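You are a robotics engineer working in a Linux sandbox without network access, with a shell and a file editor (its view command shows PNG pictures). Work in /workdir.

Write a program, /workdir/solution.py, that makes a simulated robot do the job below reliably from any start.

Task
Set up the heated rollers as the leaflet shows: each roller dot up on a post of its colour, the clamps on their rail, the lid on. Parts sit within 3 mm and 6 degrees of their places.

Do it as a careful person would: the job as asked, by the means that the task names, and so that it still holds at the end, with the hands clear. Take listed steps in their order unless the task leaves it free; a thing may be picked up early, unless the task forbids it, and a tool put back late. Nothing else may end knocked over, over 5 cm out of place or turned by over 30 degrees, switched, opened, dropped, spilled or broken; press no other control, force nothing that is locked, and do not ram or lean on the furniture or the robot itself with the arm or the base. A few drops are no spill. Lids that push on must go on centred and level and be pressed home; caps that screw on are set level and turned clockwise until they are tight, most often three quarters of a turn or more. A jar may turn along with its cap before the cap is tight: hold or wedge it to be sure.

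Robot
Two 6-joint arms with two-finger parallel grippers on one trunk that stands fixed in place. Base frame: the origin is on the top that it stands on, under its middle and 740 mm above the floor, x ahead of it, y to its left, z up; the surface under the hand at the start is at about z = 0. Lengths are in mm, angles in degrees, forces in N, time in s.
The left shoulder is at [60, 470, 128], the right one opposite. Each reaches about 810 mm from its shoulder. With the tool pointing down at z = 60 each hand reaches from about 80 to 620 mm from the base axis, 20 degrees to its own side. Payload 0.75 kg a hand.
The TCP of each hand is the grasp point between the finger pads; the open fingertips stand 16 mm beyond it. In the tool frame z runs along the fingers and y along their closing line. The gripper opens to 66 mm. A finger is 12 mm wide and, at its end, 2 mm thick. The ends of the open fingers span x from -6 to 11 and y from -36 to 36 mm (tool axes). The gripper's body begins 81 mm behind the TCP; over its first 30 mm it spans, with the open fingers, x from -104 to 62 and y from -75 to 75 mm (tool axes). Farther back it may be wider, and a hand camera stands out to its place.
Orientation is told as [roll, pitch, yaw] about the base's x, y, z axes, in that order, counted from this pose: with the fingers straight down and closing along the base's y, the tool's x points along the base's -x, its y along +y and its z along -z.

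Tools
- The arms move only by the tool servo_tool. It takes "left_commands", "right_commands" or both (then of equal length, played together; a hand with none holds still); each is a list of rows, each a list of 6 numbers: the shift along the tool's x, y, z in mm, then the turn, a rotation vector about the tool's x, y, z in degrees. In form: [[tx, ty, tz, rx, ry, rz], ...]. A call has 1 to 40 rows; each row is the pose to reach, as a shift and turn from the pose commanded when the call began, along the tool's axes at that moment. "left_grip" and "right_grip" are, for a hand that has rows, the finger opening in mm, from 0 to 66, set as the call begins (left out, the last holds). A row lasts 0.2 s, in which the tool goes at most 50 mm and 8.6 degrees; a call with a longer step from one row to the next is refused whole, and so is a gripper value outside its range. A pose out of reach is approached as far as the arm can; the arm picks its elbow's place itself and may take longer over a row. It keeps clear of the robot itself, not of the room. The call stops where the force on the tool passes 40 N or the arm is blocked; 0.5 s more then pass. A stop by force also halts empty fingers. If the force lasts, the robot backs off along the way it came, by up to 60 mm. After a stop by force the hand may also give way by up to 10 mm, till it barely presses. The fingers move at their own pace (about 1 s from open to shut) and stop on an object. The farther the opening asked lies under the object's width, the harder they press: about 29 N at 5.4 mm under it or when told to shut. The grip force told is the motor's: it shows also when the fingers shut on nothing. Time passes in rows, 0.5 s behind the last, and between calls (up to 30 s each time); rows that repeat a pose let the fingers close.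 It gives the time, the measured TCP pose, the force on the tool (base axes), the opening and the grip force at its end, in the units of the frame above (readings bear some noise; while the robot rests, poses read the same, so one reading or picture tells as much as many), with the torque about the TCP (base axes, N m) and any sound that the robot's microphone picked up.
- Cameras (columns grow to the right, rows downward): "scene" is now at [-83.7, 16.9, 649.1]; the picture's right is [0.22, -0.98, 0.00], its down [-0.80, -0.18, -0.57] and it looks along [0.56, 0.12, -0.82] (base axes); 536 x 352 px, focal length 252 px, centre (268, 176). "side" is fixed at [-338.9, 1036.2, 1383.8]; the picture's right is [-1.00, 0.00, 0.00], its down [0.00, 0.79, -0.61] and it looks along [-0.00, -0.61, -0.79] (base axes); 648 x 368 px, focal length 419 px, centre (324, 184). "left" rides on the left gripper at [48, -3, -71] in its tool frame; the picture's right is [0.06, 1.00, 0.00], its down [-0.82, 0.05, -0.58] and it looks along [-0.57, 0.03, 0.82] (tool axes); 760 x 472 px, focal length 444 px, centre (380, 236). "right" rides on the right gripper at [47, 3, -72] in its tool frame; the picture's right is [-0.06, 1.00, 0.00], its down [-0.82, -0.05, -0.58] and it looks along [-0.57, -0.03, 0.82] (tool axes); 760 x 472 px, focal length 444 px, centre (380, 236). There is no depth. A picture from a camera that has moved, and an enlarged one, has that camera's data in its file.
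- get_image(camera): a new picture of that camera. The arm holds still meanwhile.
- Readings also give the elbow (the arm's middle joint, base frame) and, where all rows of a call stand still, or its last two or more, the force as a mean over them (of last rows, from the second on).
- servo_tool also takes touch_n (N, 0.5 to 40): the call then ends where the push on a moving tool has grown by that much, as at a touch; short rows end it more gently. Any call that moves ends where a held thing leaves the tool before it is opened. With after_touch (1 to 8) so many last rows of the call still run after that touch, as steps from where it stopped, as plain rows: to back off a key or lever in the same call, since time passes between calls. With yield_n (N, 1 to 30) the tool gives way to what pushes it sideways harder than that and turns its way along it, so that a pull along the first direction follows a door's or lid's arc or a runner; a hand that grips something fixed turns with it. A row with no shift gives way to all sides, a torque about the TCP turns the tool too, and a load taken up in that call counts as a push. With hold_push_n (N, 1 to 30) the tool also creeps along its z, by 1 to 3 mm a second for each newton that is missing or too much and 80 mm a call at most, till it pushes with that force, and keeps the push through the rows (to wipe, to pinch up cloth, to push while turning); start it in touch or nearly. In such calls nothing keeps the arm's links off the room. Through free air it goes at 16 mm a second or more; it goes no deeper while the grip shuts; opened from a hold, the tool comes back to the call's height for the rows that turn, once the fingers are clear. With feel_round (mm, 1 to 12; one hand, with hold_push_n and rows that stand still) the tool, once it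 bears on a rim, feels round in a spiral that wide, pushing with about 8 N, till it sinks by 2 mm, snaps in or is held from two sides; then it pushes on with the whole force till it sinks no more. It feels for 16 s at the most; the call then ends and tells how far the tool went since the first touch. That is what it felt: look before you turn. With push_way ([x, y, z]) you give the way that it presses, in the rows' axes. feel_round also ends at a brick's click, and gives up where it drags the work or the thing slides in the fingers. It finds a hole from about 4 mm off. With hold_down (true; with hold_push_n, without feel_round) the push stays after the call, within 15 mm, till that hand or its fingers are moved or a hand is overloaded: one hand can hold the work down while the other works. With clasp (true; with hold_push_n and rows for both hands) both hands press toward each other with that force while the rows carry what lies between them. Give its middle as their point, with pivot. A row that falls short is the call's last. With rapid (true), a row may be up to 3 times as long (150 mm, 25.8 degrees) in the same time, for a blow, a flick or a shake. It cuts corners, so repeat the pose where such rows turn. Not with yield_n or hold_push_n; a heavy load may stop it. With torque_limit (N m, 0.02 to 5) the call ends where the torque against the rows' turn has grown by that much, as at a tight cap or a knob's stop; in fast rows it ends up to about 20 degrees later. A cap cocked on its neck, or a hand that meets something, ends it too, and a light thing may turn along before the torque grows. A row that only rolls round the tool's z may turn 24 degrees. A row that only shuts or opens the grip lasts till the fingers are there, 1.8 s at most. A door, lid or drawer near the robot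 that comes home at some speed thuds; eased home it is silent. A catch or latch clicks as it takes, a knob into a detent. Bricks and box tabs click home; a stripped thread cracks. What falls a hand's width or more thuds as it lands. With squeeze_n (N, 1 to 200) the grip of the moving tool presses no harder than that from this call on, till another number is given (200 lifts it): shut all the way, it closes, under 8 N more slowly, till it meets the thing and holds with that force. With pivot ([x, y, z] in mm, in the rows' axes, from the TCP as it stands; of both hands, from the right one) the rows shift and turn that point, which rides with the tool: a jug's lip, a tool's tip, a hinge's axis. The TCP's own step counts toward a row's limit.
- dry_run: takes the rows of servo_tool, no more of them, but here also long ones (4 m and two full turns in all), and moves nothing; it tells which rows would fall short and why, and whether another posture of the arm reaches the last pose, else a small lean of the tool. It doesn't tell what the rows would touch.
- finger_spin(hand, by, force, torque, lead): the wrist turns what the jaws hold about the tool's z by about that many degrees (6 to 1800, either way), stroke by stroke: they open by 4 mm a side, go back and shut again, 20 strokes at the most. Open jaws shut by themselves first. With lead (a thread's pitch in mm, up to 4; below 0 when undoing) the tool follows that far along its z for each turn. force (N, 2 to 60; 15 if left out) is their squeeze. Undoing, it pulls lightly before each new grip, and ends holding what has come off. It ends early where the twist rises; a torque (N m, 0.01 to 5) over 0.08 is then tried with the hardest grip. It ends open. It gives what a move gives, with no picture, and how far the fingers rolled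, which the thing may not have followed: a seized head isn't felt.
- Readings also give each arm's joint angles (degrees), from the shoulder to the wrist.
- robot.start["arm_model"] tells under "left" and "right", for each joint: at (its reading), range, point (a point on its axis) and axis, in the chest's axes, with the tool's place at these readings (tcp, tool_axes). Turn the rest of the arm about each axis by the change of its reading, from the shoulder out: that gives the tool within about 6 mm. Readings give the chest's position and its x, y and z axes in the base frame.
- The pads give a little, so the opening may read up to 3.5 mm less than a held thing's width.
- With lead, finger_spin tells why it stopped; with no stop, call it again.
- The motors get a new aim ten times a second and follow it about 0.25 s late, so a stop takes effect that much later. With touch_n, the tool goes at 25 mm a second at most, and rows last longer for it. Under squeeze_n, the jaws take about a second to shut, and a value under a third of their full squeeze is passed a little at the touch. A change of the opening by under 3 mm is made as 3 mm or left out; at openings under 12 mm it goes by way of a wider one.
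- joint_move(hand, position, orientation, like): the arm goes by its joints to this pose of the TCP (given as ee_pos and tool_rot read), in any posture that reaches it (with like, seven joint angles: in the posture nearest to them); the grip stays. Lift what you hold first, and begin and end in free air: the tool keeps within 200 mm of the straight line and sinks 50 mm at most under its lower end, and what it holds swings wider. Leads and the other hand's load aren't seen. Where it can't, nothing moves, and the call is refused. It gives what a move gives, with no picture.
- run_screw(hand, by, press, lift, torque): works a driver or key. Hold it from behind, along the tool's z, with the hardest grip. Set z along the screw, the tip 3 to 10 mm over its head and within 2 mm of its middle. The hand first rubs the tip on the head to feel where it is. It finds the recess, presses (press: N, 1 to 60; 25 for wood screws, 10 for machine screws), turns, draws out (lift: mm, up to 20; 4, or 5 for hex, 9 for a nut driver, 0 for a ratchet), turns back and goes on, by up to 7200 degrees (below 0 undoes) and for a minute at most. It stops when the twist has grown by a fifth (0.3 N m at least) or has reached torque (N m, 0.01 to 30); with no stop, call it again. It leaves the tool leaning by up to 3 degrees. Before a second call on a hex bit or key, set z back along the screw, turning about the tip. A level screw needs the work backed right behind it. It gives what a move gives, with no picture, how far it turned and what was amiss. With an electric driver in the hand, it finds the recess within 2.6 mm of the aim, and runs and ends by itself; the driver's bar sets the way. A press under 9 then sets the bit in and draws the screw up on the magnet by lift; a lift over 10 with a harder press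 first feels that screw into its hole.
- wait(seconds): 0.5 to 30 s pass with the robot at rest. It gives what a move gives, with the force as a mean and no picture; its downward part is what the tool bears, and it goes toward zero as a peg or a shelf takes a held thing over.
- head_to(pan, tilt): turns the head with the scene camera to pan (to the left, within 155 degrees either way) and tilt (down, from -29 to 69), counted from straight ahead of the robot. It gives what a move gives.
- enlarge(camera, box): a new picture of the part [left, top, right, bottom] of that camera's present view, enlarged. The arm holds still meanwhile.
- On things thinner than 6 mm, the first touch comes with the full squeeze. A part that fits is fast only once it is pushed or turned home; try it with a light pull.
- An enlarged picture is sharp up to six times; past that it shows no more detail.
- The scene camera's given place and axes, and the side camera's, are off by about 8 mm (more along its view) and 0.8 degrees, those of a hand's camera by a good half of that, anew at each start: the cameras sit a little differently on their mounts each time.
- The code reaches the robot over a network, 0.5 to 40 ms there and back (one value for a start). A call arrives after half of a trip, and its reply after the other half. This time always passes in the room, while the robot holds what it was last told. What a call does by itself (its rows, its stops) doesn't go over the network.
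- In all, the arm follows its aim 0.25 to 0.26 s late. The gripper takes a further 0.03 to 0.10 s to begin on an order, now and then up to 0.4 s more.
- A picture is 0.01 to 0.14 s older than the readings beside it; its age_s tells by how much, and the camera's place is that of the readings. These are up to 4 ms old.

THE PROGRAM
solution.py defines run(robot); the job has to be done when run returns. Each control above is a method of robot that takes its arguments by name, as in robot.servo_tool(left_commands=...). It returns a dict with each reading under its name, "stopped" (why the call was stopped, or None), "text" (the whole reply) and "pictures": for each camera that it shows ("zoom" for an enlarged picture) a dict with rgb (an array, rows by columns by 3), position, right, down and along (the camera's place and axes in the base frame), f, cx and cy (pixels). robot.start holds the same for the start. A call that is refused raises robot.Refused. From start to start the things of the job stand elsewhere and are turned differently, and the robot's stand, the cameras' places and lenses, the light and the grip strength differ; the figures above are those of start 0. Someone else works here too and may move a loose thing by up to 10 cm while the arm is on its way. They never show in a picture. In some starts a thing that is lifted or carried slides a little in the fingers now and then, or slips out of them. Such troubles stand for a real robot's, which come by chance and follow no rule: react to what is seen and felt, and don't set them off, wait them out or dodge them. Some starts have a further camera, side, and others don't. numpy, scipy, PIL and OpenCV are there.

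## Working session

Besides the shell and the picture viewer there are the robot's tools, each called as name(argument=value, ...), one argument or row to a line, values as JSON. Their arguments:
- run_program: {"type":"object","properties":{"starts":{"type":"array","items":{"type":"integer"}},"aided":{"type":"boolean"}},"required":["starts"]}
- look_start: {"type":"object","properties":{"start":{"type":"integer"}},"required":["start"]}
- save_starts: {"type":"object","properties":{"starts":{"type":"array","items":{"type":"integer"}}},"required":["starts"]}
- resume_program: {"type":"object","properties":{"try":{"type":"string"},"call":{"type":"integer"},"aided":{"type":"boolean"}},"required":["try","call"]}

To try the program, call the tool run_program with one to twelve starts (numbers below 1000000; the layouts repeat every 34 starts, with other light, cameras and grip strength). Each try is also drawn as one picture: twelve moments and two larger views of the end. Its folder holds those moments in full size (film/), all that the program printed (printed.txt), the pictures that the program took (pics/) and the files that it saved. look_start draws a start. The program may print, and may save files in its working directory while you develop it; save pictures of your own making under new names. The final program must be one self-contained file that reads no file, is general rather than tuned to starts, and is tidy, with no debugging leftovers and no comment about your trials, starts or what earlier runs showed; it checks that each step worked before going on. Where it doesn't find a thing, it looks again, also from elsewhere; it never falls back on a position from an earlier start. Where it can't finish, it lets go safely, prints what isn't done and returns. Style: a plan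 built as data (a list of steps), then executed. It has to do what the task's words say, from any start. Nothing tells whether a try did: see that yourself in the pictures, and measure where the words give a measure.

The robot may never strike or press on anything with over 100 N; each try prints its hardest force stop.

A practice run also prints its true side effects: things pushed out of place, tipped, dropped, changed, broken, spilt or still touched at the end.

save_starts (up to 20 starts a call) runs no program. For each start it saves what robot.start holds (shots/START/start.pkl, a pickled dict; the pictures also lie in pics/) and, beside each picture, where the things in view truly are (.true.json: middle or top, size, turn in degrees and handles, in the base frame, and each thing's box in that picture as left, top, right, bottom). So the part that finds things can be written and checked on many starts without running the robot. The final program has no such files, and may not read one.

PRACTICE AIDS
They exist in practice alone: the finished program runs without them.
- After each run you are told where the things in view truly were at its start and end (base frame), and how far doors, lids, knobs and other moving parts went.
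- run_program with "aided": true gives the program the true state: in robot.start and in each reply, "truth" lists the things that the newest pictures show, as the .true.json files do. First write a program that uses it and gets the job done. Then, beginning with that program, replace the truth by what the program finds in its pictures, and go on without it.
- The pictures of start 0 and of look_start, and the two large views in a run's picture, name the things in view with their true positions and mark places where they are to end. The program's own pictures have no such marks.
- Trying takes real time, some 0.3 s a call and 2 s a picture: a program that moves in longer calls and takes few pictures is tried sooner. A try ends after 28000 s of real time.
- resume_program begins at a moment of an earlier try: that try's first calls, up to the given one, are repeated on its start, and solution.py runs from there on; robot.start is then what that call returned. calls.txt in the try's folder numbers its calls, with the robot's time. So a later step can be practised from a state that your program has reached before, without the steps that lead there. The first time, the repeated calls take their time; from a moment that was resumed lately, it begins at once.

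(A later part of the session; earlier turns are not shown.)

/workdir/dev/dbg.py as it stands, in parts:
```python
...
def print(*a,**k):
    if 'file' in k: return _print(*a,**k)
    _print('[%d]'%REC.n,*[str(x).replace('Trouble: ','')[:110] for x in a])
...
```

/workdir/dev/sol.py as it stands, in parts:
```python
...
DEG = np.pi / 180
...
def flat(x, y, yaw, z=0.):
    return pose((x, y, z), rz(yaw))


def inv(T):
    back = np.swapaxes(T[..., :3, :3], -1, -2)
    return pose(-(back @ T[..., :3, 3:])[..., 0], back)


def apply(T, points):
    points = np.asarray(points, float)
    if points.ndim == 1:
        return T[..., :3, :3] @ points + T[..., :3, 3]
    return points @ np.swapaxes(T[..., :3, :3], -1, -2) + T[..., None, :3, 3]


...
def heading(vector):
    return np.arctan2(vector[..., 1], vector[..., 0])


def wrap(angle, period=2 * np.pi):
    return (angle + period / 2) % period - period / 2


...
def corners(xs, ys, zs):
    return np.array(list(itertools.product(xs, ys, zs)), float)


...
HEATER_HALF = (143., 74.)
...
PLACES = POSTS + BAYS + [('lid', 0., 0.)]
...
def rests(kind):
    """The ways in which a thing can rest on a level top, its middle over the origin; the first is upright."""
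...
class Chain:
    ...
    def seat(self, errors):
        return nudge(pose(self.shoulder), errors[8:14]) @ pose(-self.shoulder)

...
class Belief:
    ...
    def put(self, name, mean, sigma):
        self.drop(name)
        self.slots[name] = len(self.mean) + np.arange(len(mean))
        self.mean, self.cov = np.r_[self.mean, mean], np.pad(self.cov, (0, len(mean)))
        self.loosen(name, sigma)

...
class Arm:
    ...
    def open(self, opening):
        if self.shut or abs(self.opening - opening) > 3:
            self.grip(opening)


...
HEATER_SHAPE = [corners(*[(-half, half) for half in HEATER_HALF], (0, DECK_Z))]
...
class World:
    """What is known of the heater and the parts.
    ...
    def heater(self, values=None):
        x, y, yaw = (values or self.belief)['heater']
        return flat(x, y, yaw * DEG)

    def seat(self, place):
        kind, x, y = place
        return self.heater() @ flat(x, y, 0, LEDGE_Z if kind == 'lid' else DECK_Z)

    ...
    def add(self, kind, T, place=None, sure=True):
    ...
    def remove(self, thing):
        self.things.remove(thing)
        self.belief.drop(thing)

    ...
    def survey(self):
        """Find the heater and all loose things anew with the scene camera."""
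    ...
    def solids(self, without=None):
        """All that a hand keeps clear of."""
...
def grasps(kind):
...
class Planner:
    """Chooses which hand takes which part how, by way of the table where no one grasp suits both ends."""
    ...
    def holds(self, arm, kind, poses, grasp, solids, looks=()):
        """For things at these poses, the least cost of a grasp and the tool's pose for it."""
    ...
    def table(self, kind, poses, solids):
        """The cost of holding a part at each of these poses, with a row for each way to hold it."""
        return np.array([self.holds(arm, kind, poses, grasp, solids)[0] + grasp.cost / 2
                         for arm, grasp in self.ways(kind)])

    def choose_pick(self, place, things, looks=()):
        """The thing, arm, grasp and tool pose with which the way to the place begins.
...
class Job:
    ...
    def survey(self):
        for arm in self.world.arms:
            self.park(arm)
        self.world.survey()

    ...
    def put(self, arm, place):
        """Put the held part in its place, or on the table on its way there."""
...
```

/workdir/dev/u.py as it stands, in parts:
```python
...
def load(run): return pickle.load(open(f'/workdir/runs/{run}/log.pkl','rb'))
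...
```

View /workdir/runs/036_start29/film.png

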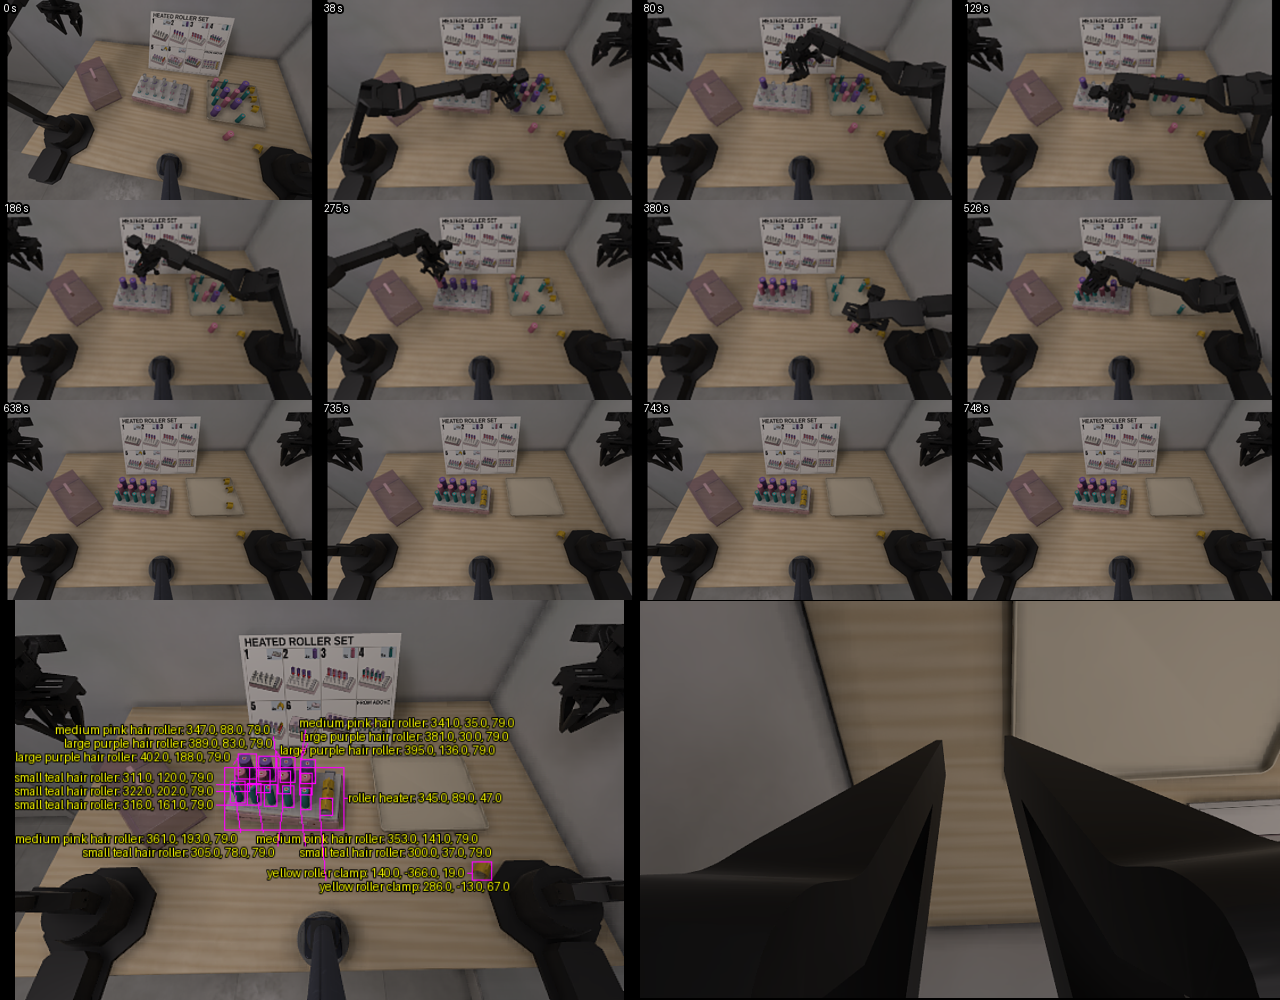

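save_starts(
  starts=[20,21,22,23,24,25,26,27,28,29,30,31],
)

```text
shots/20: start.pkl, pics/000_scene.true.json, pics/000_right.true.json, pics/000_left.true.json, pics/000_side.true.json
shots/21: start.pkl, pics/000_scene.true.json, pics/000_right.true.json, pics/000_left.true.json, pics/000_side.true.json
shots/22: start.pkl, pics/000_scene.true.json, pics/000_right.true.json, pics/000_left.true.json, pics/000_side.true.json
shots/23: start.pkl, pics/000_scene.true.json, pics/000_right.true.json, pics/000_left.true.json, pics/000_side.true.json
shots/24: start.pkl, pics/000_scene.true.json, pics/000_right.true.json, pics/000_left.true.json, pics/000_side.true.json
shots/25: start.pkl, pics/000_scene.true.json, pics/000_right.true.json, pics/000_left.true.json, pics/000_side.true.json
shots/26: start.pkl, pics/000_scene.true.json, pics/000_right.true.json, pics/000_left.true.json, pics/000_side.true.json
shots/27: start.pkl, pics/000_scene.true.json, pics/000_right.true.json, pics/000_left.true.json, pics/000_side.true.json
shots/28: start.pkl, pics/000_scene.true.json, pics/000_right.true.json, pics/000_left.true.json, pics/000_side.true.json
shots/29: start.pkl, pics/000_scene.true.json, pics/000_right.true.json, pics/000_left.true.json, pics/000_side.true.json
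shots/30: start.pkl, pics/000_scene.true.json, pics/000_right.true.json, pics/000_left.true.json, pics/000_side.true.json
shots/31: start.pkl, pics/000_scene.true.json, pics/000_right.true.json, pics/000_left.true.json, pics/000_side.true.json
```

```bash
cd /workdir/dev; ls -t | head -70; nproc; free -g | head -2; cat u.py ed.py; python - <<'E'
import pickle
s=pickle.load(open('/workdir/shots/29/start.pkl','rb'))
print(s.keys()); print(s['arm_model']['right'])
E
cat ../shots/29/pics/000_scene.true.json | head -c 1500
```

```text
sol.py
bak
g.png
o83.txt
o78.txt
o102.txt
o81.txt
t81.py
t83.py
g2.png
g3.png
t77.py
t76.py
rp2.py
m1.py
cv.py
r6.py
strips
replay.py
r5.py
r4.py
r3.py
lint.py
dbg.py
r2.py
g1.png
r1.py
l3.py
k2.py
k1.py
h4.py
h3.py
h2.py
h1.pkl
h1.py
x3.py
x2.py
x1.py
sh.sh
p1.py
q.py
lidx.py
w3.py
l2.py
l1.py
c2.py
c1.py
w2.py
probe.py
ed.py
puts.py
v.py
w1.py
m6.py
s2.py
s1.py
e6.py
f5.py
f4.py
f3.py
e5.py
rec.py
f2.py
f1.py
e4.py
t4.py
cal.pkl
t3.py
m5.py
m4.py
2
               total        used        free      shared  buff/cache   available
Mem:               3           0           3           0           0           3
import pickle, numpy as np, cv2
from scipy.spatial.transform import Rotation as Rot
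from scipy.optimize import least_squares
np.set_printoptions(precision=2, suppress=True, linewidth=180)
R0 = np.diag([-1., 1., -1.])
def rpy2R(rpy): return Rot.from_euler('xyz', rpy, degrees=True).as_matrix() @ R0
def camR(p):
    M=np.c_[p['right'],p['down'],p['along']]; U,_,V=np.linalg.svd(M); return U@V
def proj(X,C,R,p):
    q=(np.asarray(X,float)-C)@R
    return np.stack([p['f']*q[...,0]/q[...,2]+p['cx'],p['f']*q[...,1]/q[...,2]+p['cy']],-1)
def load(run): return pickle.load(open(f'/workdir/runs/{run}/log.pkl','rb'))
def save(n,im): cv2.imwrite(f'/workdir/dev/{n}.png',np.ascontiguousarray(np.clip(im,0,255).astype(np.uint8)[...,::-1]))
def grid(ims,cols):
    ims=list(ims)
    while len(ims)%cols: ims.append(np.zeros_like(ims[0]))
    return np.vstack([np.hstack(ims[i:i+cols]) for i in range(0,len(ims),cols)])
def pics(log,tag,cam):
    return [(r,r['pictures'][cam]) for r in log if r['call'][1]==tag and cam in r['pictures']]
def sub(path, old, new, count=1):
    path='/workdir/src/'+path
    s=open(path).read(); assert old in s, (path, old); open(path,'w').write(s.replace(old,new,count))
def between(path, start, end, new):
    """replace from start up to (not including) end"""
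    path='/workdir/src/'+path
    s=open(path).read(); i=s.index(start); j=s.index(end,i+1) if end else len(s); open(path,'w').write(s[:i]+new+s[j:])
dict_keys(['stopped', 'text', 'time_s', 'left_ee_pos', 'left_tool_rot', 'left_force', 'left_torque', 'left_gripper_width', 'left_grasp_force', 'left_joint angles', 'left_elbow', 'right_ee_pos', 'right_tool_rot', 'right_force', 'right_torque', 'right_gripper_width', 'right_grasp_force', 'right_joint angles', 'right_elbow', 'chest position', 'chest axes', 'head pan, tilt', 'pictures', 'arm_model'])
{'at': [0.98, -7.44, 0.0, 82.19, -0.11, 106.49, 0.91], 'range': [[-175.0, 175.0], [-104.0, 70.0], [0.0, 0.0], [2.0, 178.0], [-175.0, 175.0], [-105.0, 126.0], [-175.0, 175.0]], 'point': [[60.0, -470.0, -48.0], [60.0, -470.0, 0.0], [60.0, -470.0, 0.0], [80.2, -469.7, 305.2], [273.2, -466.3, 357.8], [369.6, -464.7, 384.1], [367.3, -464.9, 279.4]], 'axis': [[0.0, 0.0, 1.0], [-0.0172, 0.9999, 0.0], [0.0, 0.0, 0.0], [-0.0172, 0.9999, 0.0], [0.9647, 0.0165, 0.2629], [-0.0167, 0.9999, -0.0018], [-0.0218, -0.0022, -0.9998]], 'slides': [False, False, False, False, False, False, False], 'tcp': [365.3, -465.1, 184.4], 'tool_axes': [[-0.9998, 0.0, 0.021], [0.0, 1.0, -0.0022], [-0.021, -0.0022, -0.9998]]}
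{"time_s": 0.0, "things": [{"name": "roller heater", "centre": [346.0, 87.0, 47.0], "size": [286.0, 148.0, 94.0], "yaw": -96.0, "tilt": 0, "foot_top_z": [0.0, 94.0], "box": [218, 129, 324, 200]}, {"name": "large purple hair roller", "centre": [281.0, -185.0, 35.0], "size": [33.0, 33.0, 62.0], "yaw": 90.0, "tilt": 0, "foot_top_z": [4.0, 66.0], "box": [357, 185, 376, 206]}, {"name": "large purple hair roller", "centre": [397.0, -235.0, 35.0], "size": [33.0, 33.0, 62.0], "yaw": 90.0, "tilt": 0, "foot_top_z": [4.0, 66.0], "box": [373, 153, 392, 174]}, {"name": "large purple hair roller", "centre": [339.0, -285.0, 35.0], "size": [33.0, 33.0, 62.0], "yaw": 90.0, "tilt": 0, "foot_top_z": [4.0, 66.0], "box": [392, 172, 413, 193]}, {"name": "large purple hair roller", "centre": [455.0, -335.0, 35.0], "size": [33.0, 33.0, 62.0], "yaw": 90.0, "tilt": 0, "foot_top_z": [4.0, 66.0], "box": [406, 142, 426, 163]}, {"name": "medium pink hair roller", "centre": [455.0, -185.0, 35.0], "size": [27.0, 27.0, 62.0], "yaw": 90.0, "tilt": 0, "foot_top_z": [4.0, 66.0], "box": [357, 136, 372, 156]}, {"name": "medium pink hair roller", "centre": [339.0, -235.0, 35.0], "size": [27.0, 27.0, 62.0], "yaw": 90.0, "tilt": 0, "foot_top_z": [4.0, 66.0], "box": [375, 170, 393, 190]}, {"name": "medium pink hair roller", "centre": [397.0, -285.0, 35.0], "size": [27.0, 27.0, 62.0], "yaw": 90.0, "tilt": 0, "foot_top_z": [4.0, 66.0], "box": [391, 156, 410, 175]}, {"name": "medium pink hair roller", "centre": [168.0, 
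```

```bash
cd /workdir/dev; cat ../runs/036_start28/pics/519_scene.json; echo; cat ../runs/036_start28/pics/520_zoom.json; echo; cat p1.py | head -60; ls ../runs | cut -d_ -f1 | uniq -c | tr '\n' ' '
```

```text
{"position": [-83.2, -0.0, 647.6], "right": [0.0002, -1.0, 0.0], "down": [-0.8296, -0.0001, -0.5584], "along": [0.5584, 0.0001, -0.8296], "f": 252.9, "cx": 268.0, "cy": 176.0, "age_s": 0.043}
{"position": [-83.2, -0.0, 647.6], "right": [0.0002, -1.0, 0.0], "down": [-0.8296, -0.0001, -0.5584], "along": [0.5584, 0.0001, -0.8296], "f": 1011.5, "cx": 652.0, "cy": 252.0, "age_s": 0.016}
from v import *
np.set_printoptions(precision=2)
def data(name,side):
    log=pickle.load(open(f'/workdir/runs/{name}/log.pkl','rb'))[0]
    n=name.split('start')[1]; st=pickle.load(open(f'/workdir/shots/{n}/start.pkl','rb'))
    ch=Chain(np.add(st['chest position'],st['arm_model'][side]['point'][1]))
    def rd(r): return ch.inverse(pose(r[side+'_ee_pos'],Rotation.from_euler('xyz',r[side+'_tool_rot'],degrees=True).as_matrix()@TOOL_DOWN))
    q=rd(st); C=ch.forward(q-SAG_PER_NM*weight_torques(q)); out=[]
    for i,(nm,k,r) in enumerate(log):
        if nm=='servo_tool' and side+'_commands' in k:
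            rows=np.array(k[side+'_commands']); P=np.array([C]+[C@pose(x[:3],turn(x[3:]*DEG)) for x in rows]); Q=ch.inverse(P); C=P[-1]
            q1=rd(r); out.append(dict(n=i+1,q0=q,q=q1,Q=Q,F=np.array(r[side+'_force']),M=np.array(r[side+'_torque']),grip=side+'_grip' in k)); q=q1
    return out,ch
if __name__=='__main__':
  for s in (0,3,4,9,13,18):
    for side in ('right','left'):
        D,ch=data(f'020_start{s}',side); line=''
        for j in range(6):
            A=[];b=[]
            for d in D:
                Q=d['Q'][:,j]
                if len(Q)<8 or abs(Q[-1]-Q[-2])>1e-5: continue
                st=np.diff(Q[-7:-1])
                if not((st>0).all() or (st<0).all()) or abs(st.sum())<2.5*DEG: continue
                sg=np.sign(st.sum()); tau=weight_torques(d['q'])[j]
                A.append([sg*play(d['q'])[j]/DEG,1]+([-SAG_PER_NM*tau/DEG] if j in(1,2) else [])); b.append((Q[-1]-d['q'][j])/DEG)
            if len(b)<6: line+=' | -'; continue
            A=np.array(A);b=np.array(b); x=np.linalg.lstsq(A,b,rcond=None)[0]
            line+=' | k%.2f o%.2f%s r%.2f'%(x[0],x[1],' s%.2f'%x[2] if len(x)>2 else '',(A@x-b).std())
        print(s,side[0],len(D),line)
      1 002       1 003       3 004       1 005       2 006       1 007       7 008       2 010       2 012       1 013       1 014       3 015       3 016       2 017       3 018       5 019       6 020       8 021       1 022       1 023       1 024       8 025      10 026      12 029      12 031      12 032      12 034      12 036 
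```

```bash
cd /workdir/dev; cat > fake.py <<'E'
# worlds made from the survey pictures of runs
from sol import *
import sol,pickle,glob,json,sys,time
from u import save,grid
np.set_printoptions(precision=1, suppress=True, linewidth=200)
class Fake:
    class Refused(Exception): pass
    def __init__(s,run):
        s.dir=glob.glob('/workdir/runs/'+run)[0]
        s.start=pickle.load(open('/workdir/shots/%s/start.pkl'%s.dir.split('start')[-1],'rb'))
        s.files=[f for f in sorted(glob.glob(s.dir+'/pics/*.png'),key=lambda f:int(f.split('/')[-1].split('_')[0])) if not f.split('/')[-1].startswith('000')]
        s.scenes=[i for i,f in enumerate(s.files) if 'scene' in f]; s.k=s.scenes[0]
    def head_to(s,**k): pass
    def _p(s,k):
        f=s.files[k]; return dict(json.load(open(f[:-3]+'json')),rgb=cv2.imread(f)[...,::-1].copy())
    def get_image(s,camera): s.k+=1; return {'pictures':{'scene':s._p(s.k-1)}}
    def enlarge(s,camera,box): s.k+=1; return {'pictures':{'zoom':s._p(s.k-1)}}
def world_of(run,*which):
    r=Fake(run); w=World(r)
    for k in which or (0,):
        r.k=r.scenes[k]; w.survey()
    return w
if __name__=='__main__':
    out={}
    for lay in range(32):
        ds=[d for d in sorted(glob.glob('/workdir/runs/03[1-9]*')) if int(d.split('start')[-1])%34==lay]
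        w=world_of(ds[-1].split('/')[-1])
        lid=[t for t in w.things if t.kind=='lid']
        print(lay,w.belief['heater'],'lid',[(t.T[:2,3],round(wrap(heading(t.T[:3,0]),np.pi)/DEG)) for t in lid],'leaf',round(w.leaflet_x),[(t.kind,t.T[:2,3].round(),round(t.T[2,2],1)) for t in w.things if t.kind=='clamp' and t.T[0,3]<300 and t.T[1,3]<-100][:1],flush=True)
        out[lay]=(w.belief['heater'],[(t.kind,t.T,t.place,t.sure) for t in w.things],w.spots)
    pickle.dump(out,open('lay.pkl','wb'))
E
time python fake.py
```

```text
0 [310.8 148.3  89.5] lid [(array([335.5, 474.3]), -29)] leaf 500 [('clamp', array([ 175., -266.]), np.float64(1.0))]
1 [294.1  93.5 -21.5] lid [(array([361.3, 393.4]), -60)] leaf 500 [('clamp', array([  81., -244.]), np.float64(1.0))]
2 [332.  112.6 -80.9] lid [(array([420.4, 444. ]), -35)] leaf 500 [('clamp', array([ 199., -240.]), np.float64(1.0))]
3 [329.1 -25.3  -2.6] lid [(array([394.7, 248.7]), 87)] leaf 500 [('clamp', array([ 258., -244.]), np.float64(1.0))]
4 [298.7 132.1  18.6] lid [(array([445.7, 392.6]), 16)] leaf 500 [('clamp', array([ 238., -285.]), np.float64(1.0))]
5 [305.1 112.6  19. ] lid [(array([367.2, 412.9]), -25)] leaf 500 [('clamp', array([ 195., -380.]), np.float64(1.0))]
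6 [320.8  -6.3 176. ] lid [(array([349.5, 315.6]), 79)] leaf 500 [('clamp', array([ 209., -363.]), np.float64(1.0))]
7 [359.4 114.5  35.8] lid [(array([450.2, 436.1]), 4)] leaf 539 [('clamp', array([ 257., -254.]), np.float64(1.0))]
8 [ 282.5   40.7 -146. ] lid [(array([309.8, 386.8]), -37)] leaf 500 [('clamp', array([ 139., -307.]), np.float64(1.0))]
9 [298.4  47.2  88.7] lid [(array([299.9, 363.9]), 33)] leaf 500 [('clamp', array([  88., -188.]), np.float64(1.0))]
10 [326.1  52.   29.7] lid [(array([397.1, 453. ]), 74)] leaf 507 [('clamp', array([ 204., -232.]), np.float64(1.0))]
11 [ 290.2   37.9 -174.6] lid [(array([344. , 332.4]), -67)] leaf 500 [('clamp', array([ 215., -275.]), np.float64(1.0))]
12 [293.5  71.9 -18.8] lid [(array([329.6, 463.9]), -7)] leaf 500 [('clamp', array([  93., -236.]), np.float64(1.0))]
13 [348.3 -46.2 179.2] lid [(array([345.6, 293.8]), 28)] leaf 512 [('clamp', array([ 140., -326.]), np.float64(1.0))]
14 [277.4   8.5   9.7] lid [(array([365.5, 453.4]), 33)] leaf 500 [('clamp', array([ 210., -245.]), np.float64(1.0))]
15 [314.2  50.6  98.1] lid [(array([349.5, 404.7]), -13)] leaf 500 [('clamp', array([ 267., -295.]), np.float64(1.0))]
16 [323.6  51.1  51.2] lid [(array([348.2, 425.9]), -19)] leaf 500 [('clamp', array([ 286., -380.]), np.float64(1.0))]
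17 [339.3  33.6 -87.8] lid [(array([298. , 392.8]), 62)] leaf 500 [('clamp', array([ 142., -196.]), np.float64(1.0))]
18 [227.2  87.1 136.9] lid [(array([362.2, 416.8]), 53)] leaf 500 [('clamp', array([ 144., -306.]), np.float64(1.0))]
19 [314.5  27.7  28.3] lid [(array([352. , 356.1]), 4)] leaf 500 [('clamp', array([ 191., -332.]), np.float64(1.0))]
20 [ 281.6   48.9 -170.7] lid [(array([383.3, 309.5]), -85)] leaf 500 [('clamp', array([ 164., -236.]), np.float64(1.0))]
21 [321.2  85.2  35. ] lid [(array([331.5, 420.2]), 75)] leaf 501 [('clamp', array([ 217., -297.]), np.float64(1.0))]
22 [331.1  37.8 169.7] lid [(array([394.7, 397.3]), -58)] leaf 505 [('clamp', array([ 112., -202.]), np.float64(1.0))]
23 [ 335.3  107.1 -145.4] lid [(array([423.3, 441.3]), -23)] leaf 515 [('clamp', array([ 280., -386.]), np.float64(1.0))]
24 [346.9  19.1 -83. ] lid [(array([354.3, 398.1]), -55)] leaf 500 [('clamp', array([ 224., -413.]), np.float64(1.0))]
25 [ 270.8    1.8 -155.3] lid [(array([338.8, 351.1]), 49)] leaf 500 [('clamp', array([ 252., -423.]), np.float64(1.0))]
26 [267.7  65.7 156.1] lid [(array([336.2, 357.2]), 2)] leaf 500 [('clamp', array([ 167., -397.]), np.float64(1.0))]
27 [302.7  23.3   1.8] lid [(array([381.3, 389.6]), 50)] leaf 500 [('clamp', array([ 237., -378.]), np.float64(1.0))]
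28 [ 343.8  -22.6 -161.2] lid [(array([455.7, 438.3]), -34)] leaf 523 [('clamp', array([ 173., -216.]), np.float64(1.0))]
29 [345.3  89.5 -95.4] lid [(array([346.5, 448. ]), 43)] leaf 500 [('clamp', array([ 146., -364.]), np.float64(1.0))]
30 [343.5  35.3 -89.3] lid [(array([316. , 398.8]), 74)] leaf 500 [('clamp', array([ 197., -262.]), np.float64(1.0))]
31 [350.2  79.7 174.4] lid [(array([390.5, 442.7]), -82)] leaf 520 [('clamp', array([ 107., -215.]), np.float64(1.0))]
real	0m52.123s
user	0m48.176s
sys	0m4.270s
```

```bash
cd /workdir/dev; cat > cov1.py <<'E'
# lid coverage
from fake import *
w=world_of('036_start28'); P=Planner(w); rng=np.random.default_rng(0)
def setup(H,L):
    for t in list(w.things): w.remove(t)
    w.belief.put('heater',H,(1,1,1)); w.leaflet_x=max(500,apply(w.heater(),HEATER_SHAPE[0])[:,0].max()+20)
    for p in PLACES[:-1]: w.add(p[0],w.seat(p),p)
    return w.add('lid',flat(L[0],L[1],L[2]*DEG))
def overlap(H,L):
    A=flat(H[0],H[1],H[2]*DEG); B=flat(L[0],L[1],L[2]*DEG)
    g=corners(np.linspace(-153,153,20),np.linspace(-84,84,12),(0,))
    return (np.abs(apply(inv(A)@B,g)[:,:2])<HEATER_HALF).all(1).any()
def sample(move):
    while True:
        H=np.array([rng.uniform(270,355),rng.uniform(-45,145),rng.uniform(-180,180)]); L=np.array([rng.uniform(300,455),rng.uniform(250,475),rng.uniform(-90,90)])
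        if overlap(H,L): continue
        if move:
            a=rng.uniform(0,6.283); (H if move==1 else L)[:2]+=rng.uniform(35,100)*np.array([np.cos(a),np.sin(a)])
        if overlap(H,L) or apply(flat(H[0],H[1],H[2]*DEG),HEATER_SHAPE[0])[:,0].max()>510 or apply(flat(L[0],L[1],L[2]*DEG),HEATER_SHAPE[0])[:,0].max()>640: continue
        return H,L
if __name__=='__main__':
  for move in (0,1,2):
    bad=[];t0=time.time()
    for i in range(150):
        H,L=sample(move); lid=setup(H,L)
        try: P.choose_pick(PLACES[-1],[lid])
        except Trouble:
            sol_=w.solids(lid)
            a=np.isfinite(P.table('lid',lid.T[None],sol_)[:,0]).reshape(2,-1).any(1); b=np.isfinite(P.table('lid',w.seat(PLACES[-1])[None],sol_)[:,0]).reshape(2,-1).any(1)
            bad.append((H.round(),L.round(),a*1,b*1))
    print(move,len(bad),time.time()-t0)
    for b in bad[:14]: print('  ',*b)
E
python cov1.py
```

```text
0 3 22.258507251739502
   [ 345.   -2. -135.] [345. 382.  10.] [0 1] [1 1]
   [320.  -6.  40.] [302. 275. -61.] [0 1] [1 1]
   [347. -42.  37.] [315. 446.  83.] [0 1] [1 0]
1 13 25.238677740097046
   [ 300.  -61. -178.] [363. 348.   6.] [0 1] [1 1]
   [ 335. -113.   -3.] [447. 370. -65.] [0 1] [1 0]
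   [352. -58.  54.] [331. 334. -89.] [0 1] [1 0]
   [339. -45.  16.] [345. 300. -81.] [0 1] [1 0]
   [ 271. -111.   58.] [315. 274. -18.] [0 1] [1 1]
   [224. -98. -73.] [315. 405.  -7.] [0 1] [1 1]
   [192. -65.   8.] [331. 300. -11.] [0 1] [1 0]
   [272. -42.  15.] [332. 430.  34.] [0 1] [1 0]
   [ 310. -119.   14.] [373. 313.  21.] [0 1] [1 0]
   [292. -61.  62.] [318. 426.   4.] [0 1] [1 1]
   [ 344.  -63. -115.] [401. 336.   6.] [0 1] [1 1]
   [341. -29.  24.] [345. 315.  48.] [0 1] [1 0]
   [338. -94.  25.] [349. 438.  19.] [0 1] [1 0]
2 3 22.931763172149658
   [ 316.  -19. -147.] [285. 273.  18.] [0 1] [1 0]
   [332. -31.  22.] [452. 439.  54.] [0 1] [1 0]
   [ 338.  -35. -144.] [300. 389. -19.] [0 1] [1 0]
```

```bash
cd /workdir/dev; cat > cov2.py <<'E'
# can a loose part be held at all?  rows: distance from the right base; columns: yaw against the radial
from fake import *
w=world_of('036_start29'); P=Planner(w)
for t in list(w.things): w.remove(t)
solids=w.solids(); arm=w.arms[0]
for kind,k in [('clamp',0),('clamp',1),('clamp',2),('teal',0),('purple',0),('teal',1),('purple',1)]:
    rest=rests(kind)[k]; print(kind,k)
    yaws=np.arange(0,360 if k else 180,15) if kind=='clamp' or k else [0]
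    for d in (122,127,132,140,150,160,175,190):
        line=''
        for az in (25,52,80):
            poses=np.array([flat(60+d*np.cos(az*DEG),-470+d*np.sin(az*DEG),(az+y)*DEG)@rest for y in yaws])
            c=np.array([P.holds(arm,kind,poses,g,solids)[0] for g in grasps(kind)]).min(0)
            line+=' | '+''.join('#' if not np.isfinite(x) else str(min(9,int(x/2))) for x in c)
        print('  ',d,line)
E
python cov2.py; grep -l "w 26" ../runs/*/trace.txt | head
```

```text
clamp 0
   122  | ############ | ############ | ############
   127  | #####101#### | #####101#### | #####101####
   132  | ##110000011# | ##110000011# | ##110000011#
   140  | #00000000000 | #00000000000 | #00000000000
   150  | 000000000000 | 000000000000 | #00000000000
   160  | 000000000000 | 000000000000 | 200000000000
   175  | 000000000000 | 000000000000 | 000000000000
   190  | 000000000000 | 000000000000 | 000000000000
clamp 1
   122  | ###0000000############## | ###0000000############## | ###0000000##############
   127  | ##0000000004############ | #40000000004############ | #40000000004############
   132  | #10000000001############ | #10000000001############ | #10000000001############
   140  | #00000000001############ | #00000000000############ | #00000000000############
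   150  | #00000000000############ | #00000000000############ | #00000000000############
   160  | #00000000000############ | #00000000000############ | #00000000000############
   175  | 0000000000001########### | 0000000000000########### | 0000000000000###########
   190  | 0000000000000########### | 0000000000000########### | 0000000000000###########
clamp 2
   122  | ######################## | ######################## | ########################
   127  | ######################## | ######################## | ########################
   132  | ######################## | ######################## | ########################
   140  | ######################## | ######################## | ########################
   150  | ######################## | ######################## | ########################
   160  | ######################## | ######################## | ########################
   175  | ######################## | ######################## | ########################
   190  | ######################## | ######################## | ########################
teal 0
   122  | 0 | 0 | 0
   127  | 0 | 0 | 0
   132  | 0 | 0 | 0
   140  | 0 | 0 | 0
   150  | 0 | 0 | 0
   160  | 0 | 0 | 0
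   175  | 0 | 0 | 0
   190  | 0 | 0 | 0
purple 0
   122  | 0 | 0 | 0
   127  | 0 | 0 | 0
   132  | 0 | 0 | 0
   140  | 0 | 0 | 0
   150  | 0 | 0 | 0
   160  | 0 | 0 | 0
   175  | 0 | 0 | 0
   190  | 0 | 0 | 0
teal 1
   122  | 0012######00001######200 | 0112######10011######210 | 0012######11001######211
   127  | 00013####1000001####3100 | 00113####1000011####3100 | 00013####1100001####3110
   132  | 000114##200000012##41000 | 000114##200000012##41000 | 000014##210000002##41100
   140  | 000011231000000012211000 | 000111231000000112211000 | 000011221100000012211100
   150  | 000011210000000011210000 | 000011211000000011211000 | 000011211000000011211000
   160  | 000011200000000011100000 | 000011211000000011111000 | 000011211000000011211000
   175  | 000011100000000011100000 | 000011110000000011110000 | 000011111000000011111000
   190  | 000001000000000001000000 | 000011100000000011100000 | 000001111000000001111000
purple 1
   122  | 0015######10001######500 | 0015######10002######510 | 0014######20002######410
   127  | 00028#####00000#####8200 | 00028#####00000#####8200 | 00028#####00000#####8200
   132  | 00003####0000000####3000 | 00003####0000000####3000 | 00003####0000000####3000
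   140  | 0000027#000000000#720000 | 0000027#000000000#720000 | 0000027#000000000#720000
   150  | 000000200000000000200000 | 000000200000000000200000 | 000000200000000000200000
   160  | 000000200000000000100000 | 000000100000000000100000 | 000000200000000000100000
   175  | 000000000000000000000000 | 000000000000000000000000 | 000000000000000000000000
   190  | 000000000000000000000000 | 000000000000000000000000 | 000000000000000000000000
```

```bash
cd /workdir/runs; cat 02[5-9]*/printed.txt 03*/printed.txt | sed 's/^\[[0-9]*\] //; s/^Trouble: //' | grep -v "^calls" | cut -c1-70 | sort | uniq -c | sort -rn | head -50; grep -l "slipped" 02[5-9]*/printed.txt 03*/printed.txt | tr '\n' ' '; grep -h "PICK.*clamp" 0[23]*/trace.txt | awk '{print $NF}' | sort | uniq -c
```

```text
     74 The rollers, the clamps and the lid are in place.
     13 a clamp part has gone from before the fingers
     11 the clamp part has turned in the fingers
      9 the right camera does not make out the heater
      7 the teal part is not seen in the hand
      7 no way is free from a lid part to its place
      7 no way is free from a clamp part to its place
      6 the heater does not show where it was
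      5 a purple roller is not where it was
      4 a purple part has slipped out of the fingers
      4 a lid part has slipped out of the fingers
      3 the fingers have not shut on a lid part
      2 the right arm was stopped (out of reach)
      2 the pink part does not go in
      2 the clamp part is not seen in the hand
      2 a teal roller is not where it was
      1 the right arm was stopped (stopped in row 4 (right hand): the arm was 
      1 the right arm was stopped (stopped in row 3 (right hand): the force on
      1 the lid does not sit on the heater
      1 the clamp part does not go in
      1 a teal part is not where it was
      1 a purple part has gone from before the fingers
      1 Not in place: teal, teal, teal, teal, teal, clamp, clamp, clamp, clamp
      1 Not in place: purple, purple, purple, pink, pink, pink, pink, teal, te
      1 Not in place: lid.
      1 Not in place: clamp, lid.
026_start39/printed.txt 026_start47/printed.txt 029_start44/printed.txt 031_start75/printed.txt 031_start78/printed.txt 032_start79/printed.txt 036_start22/printed.txt     965 3.0
```

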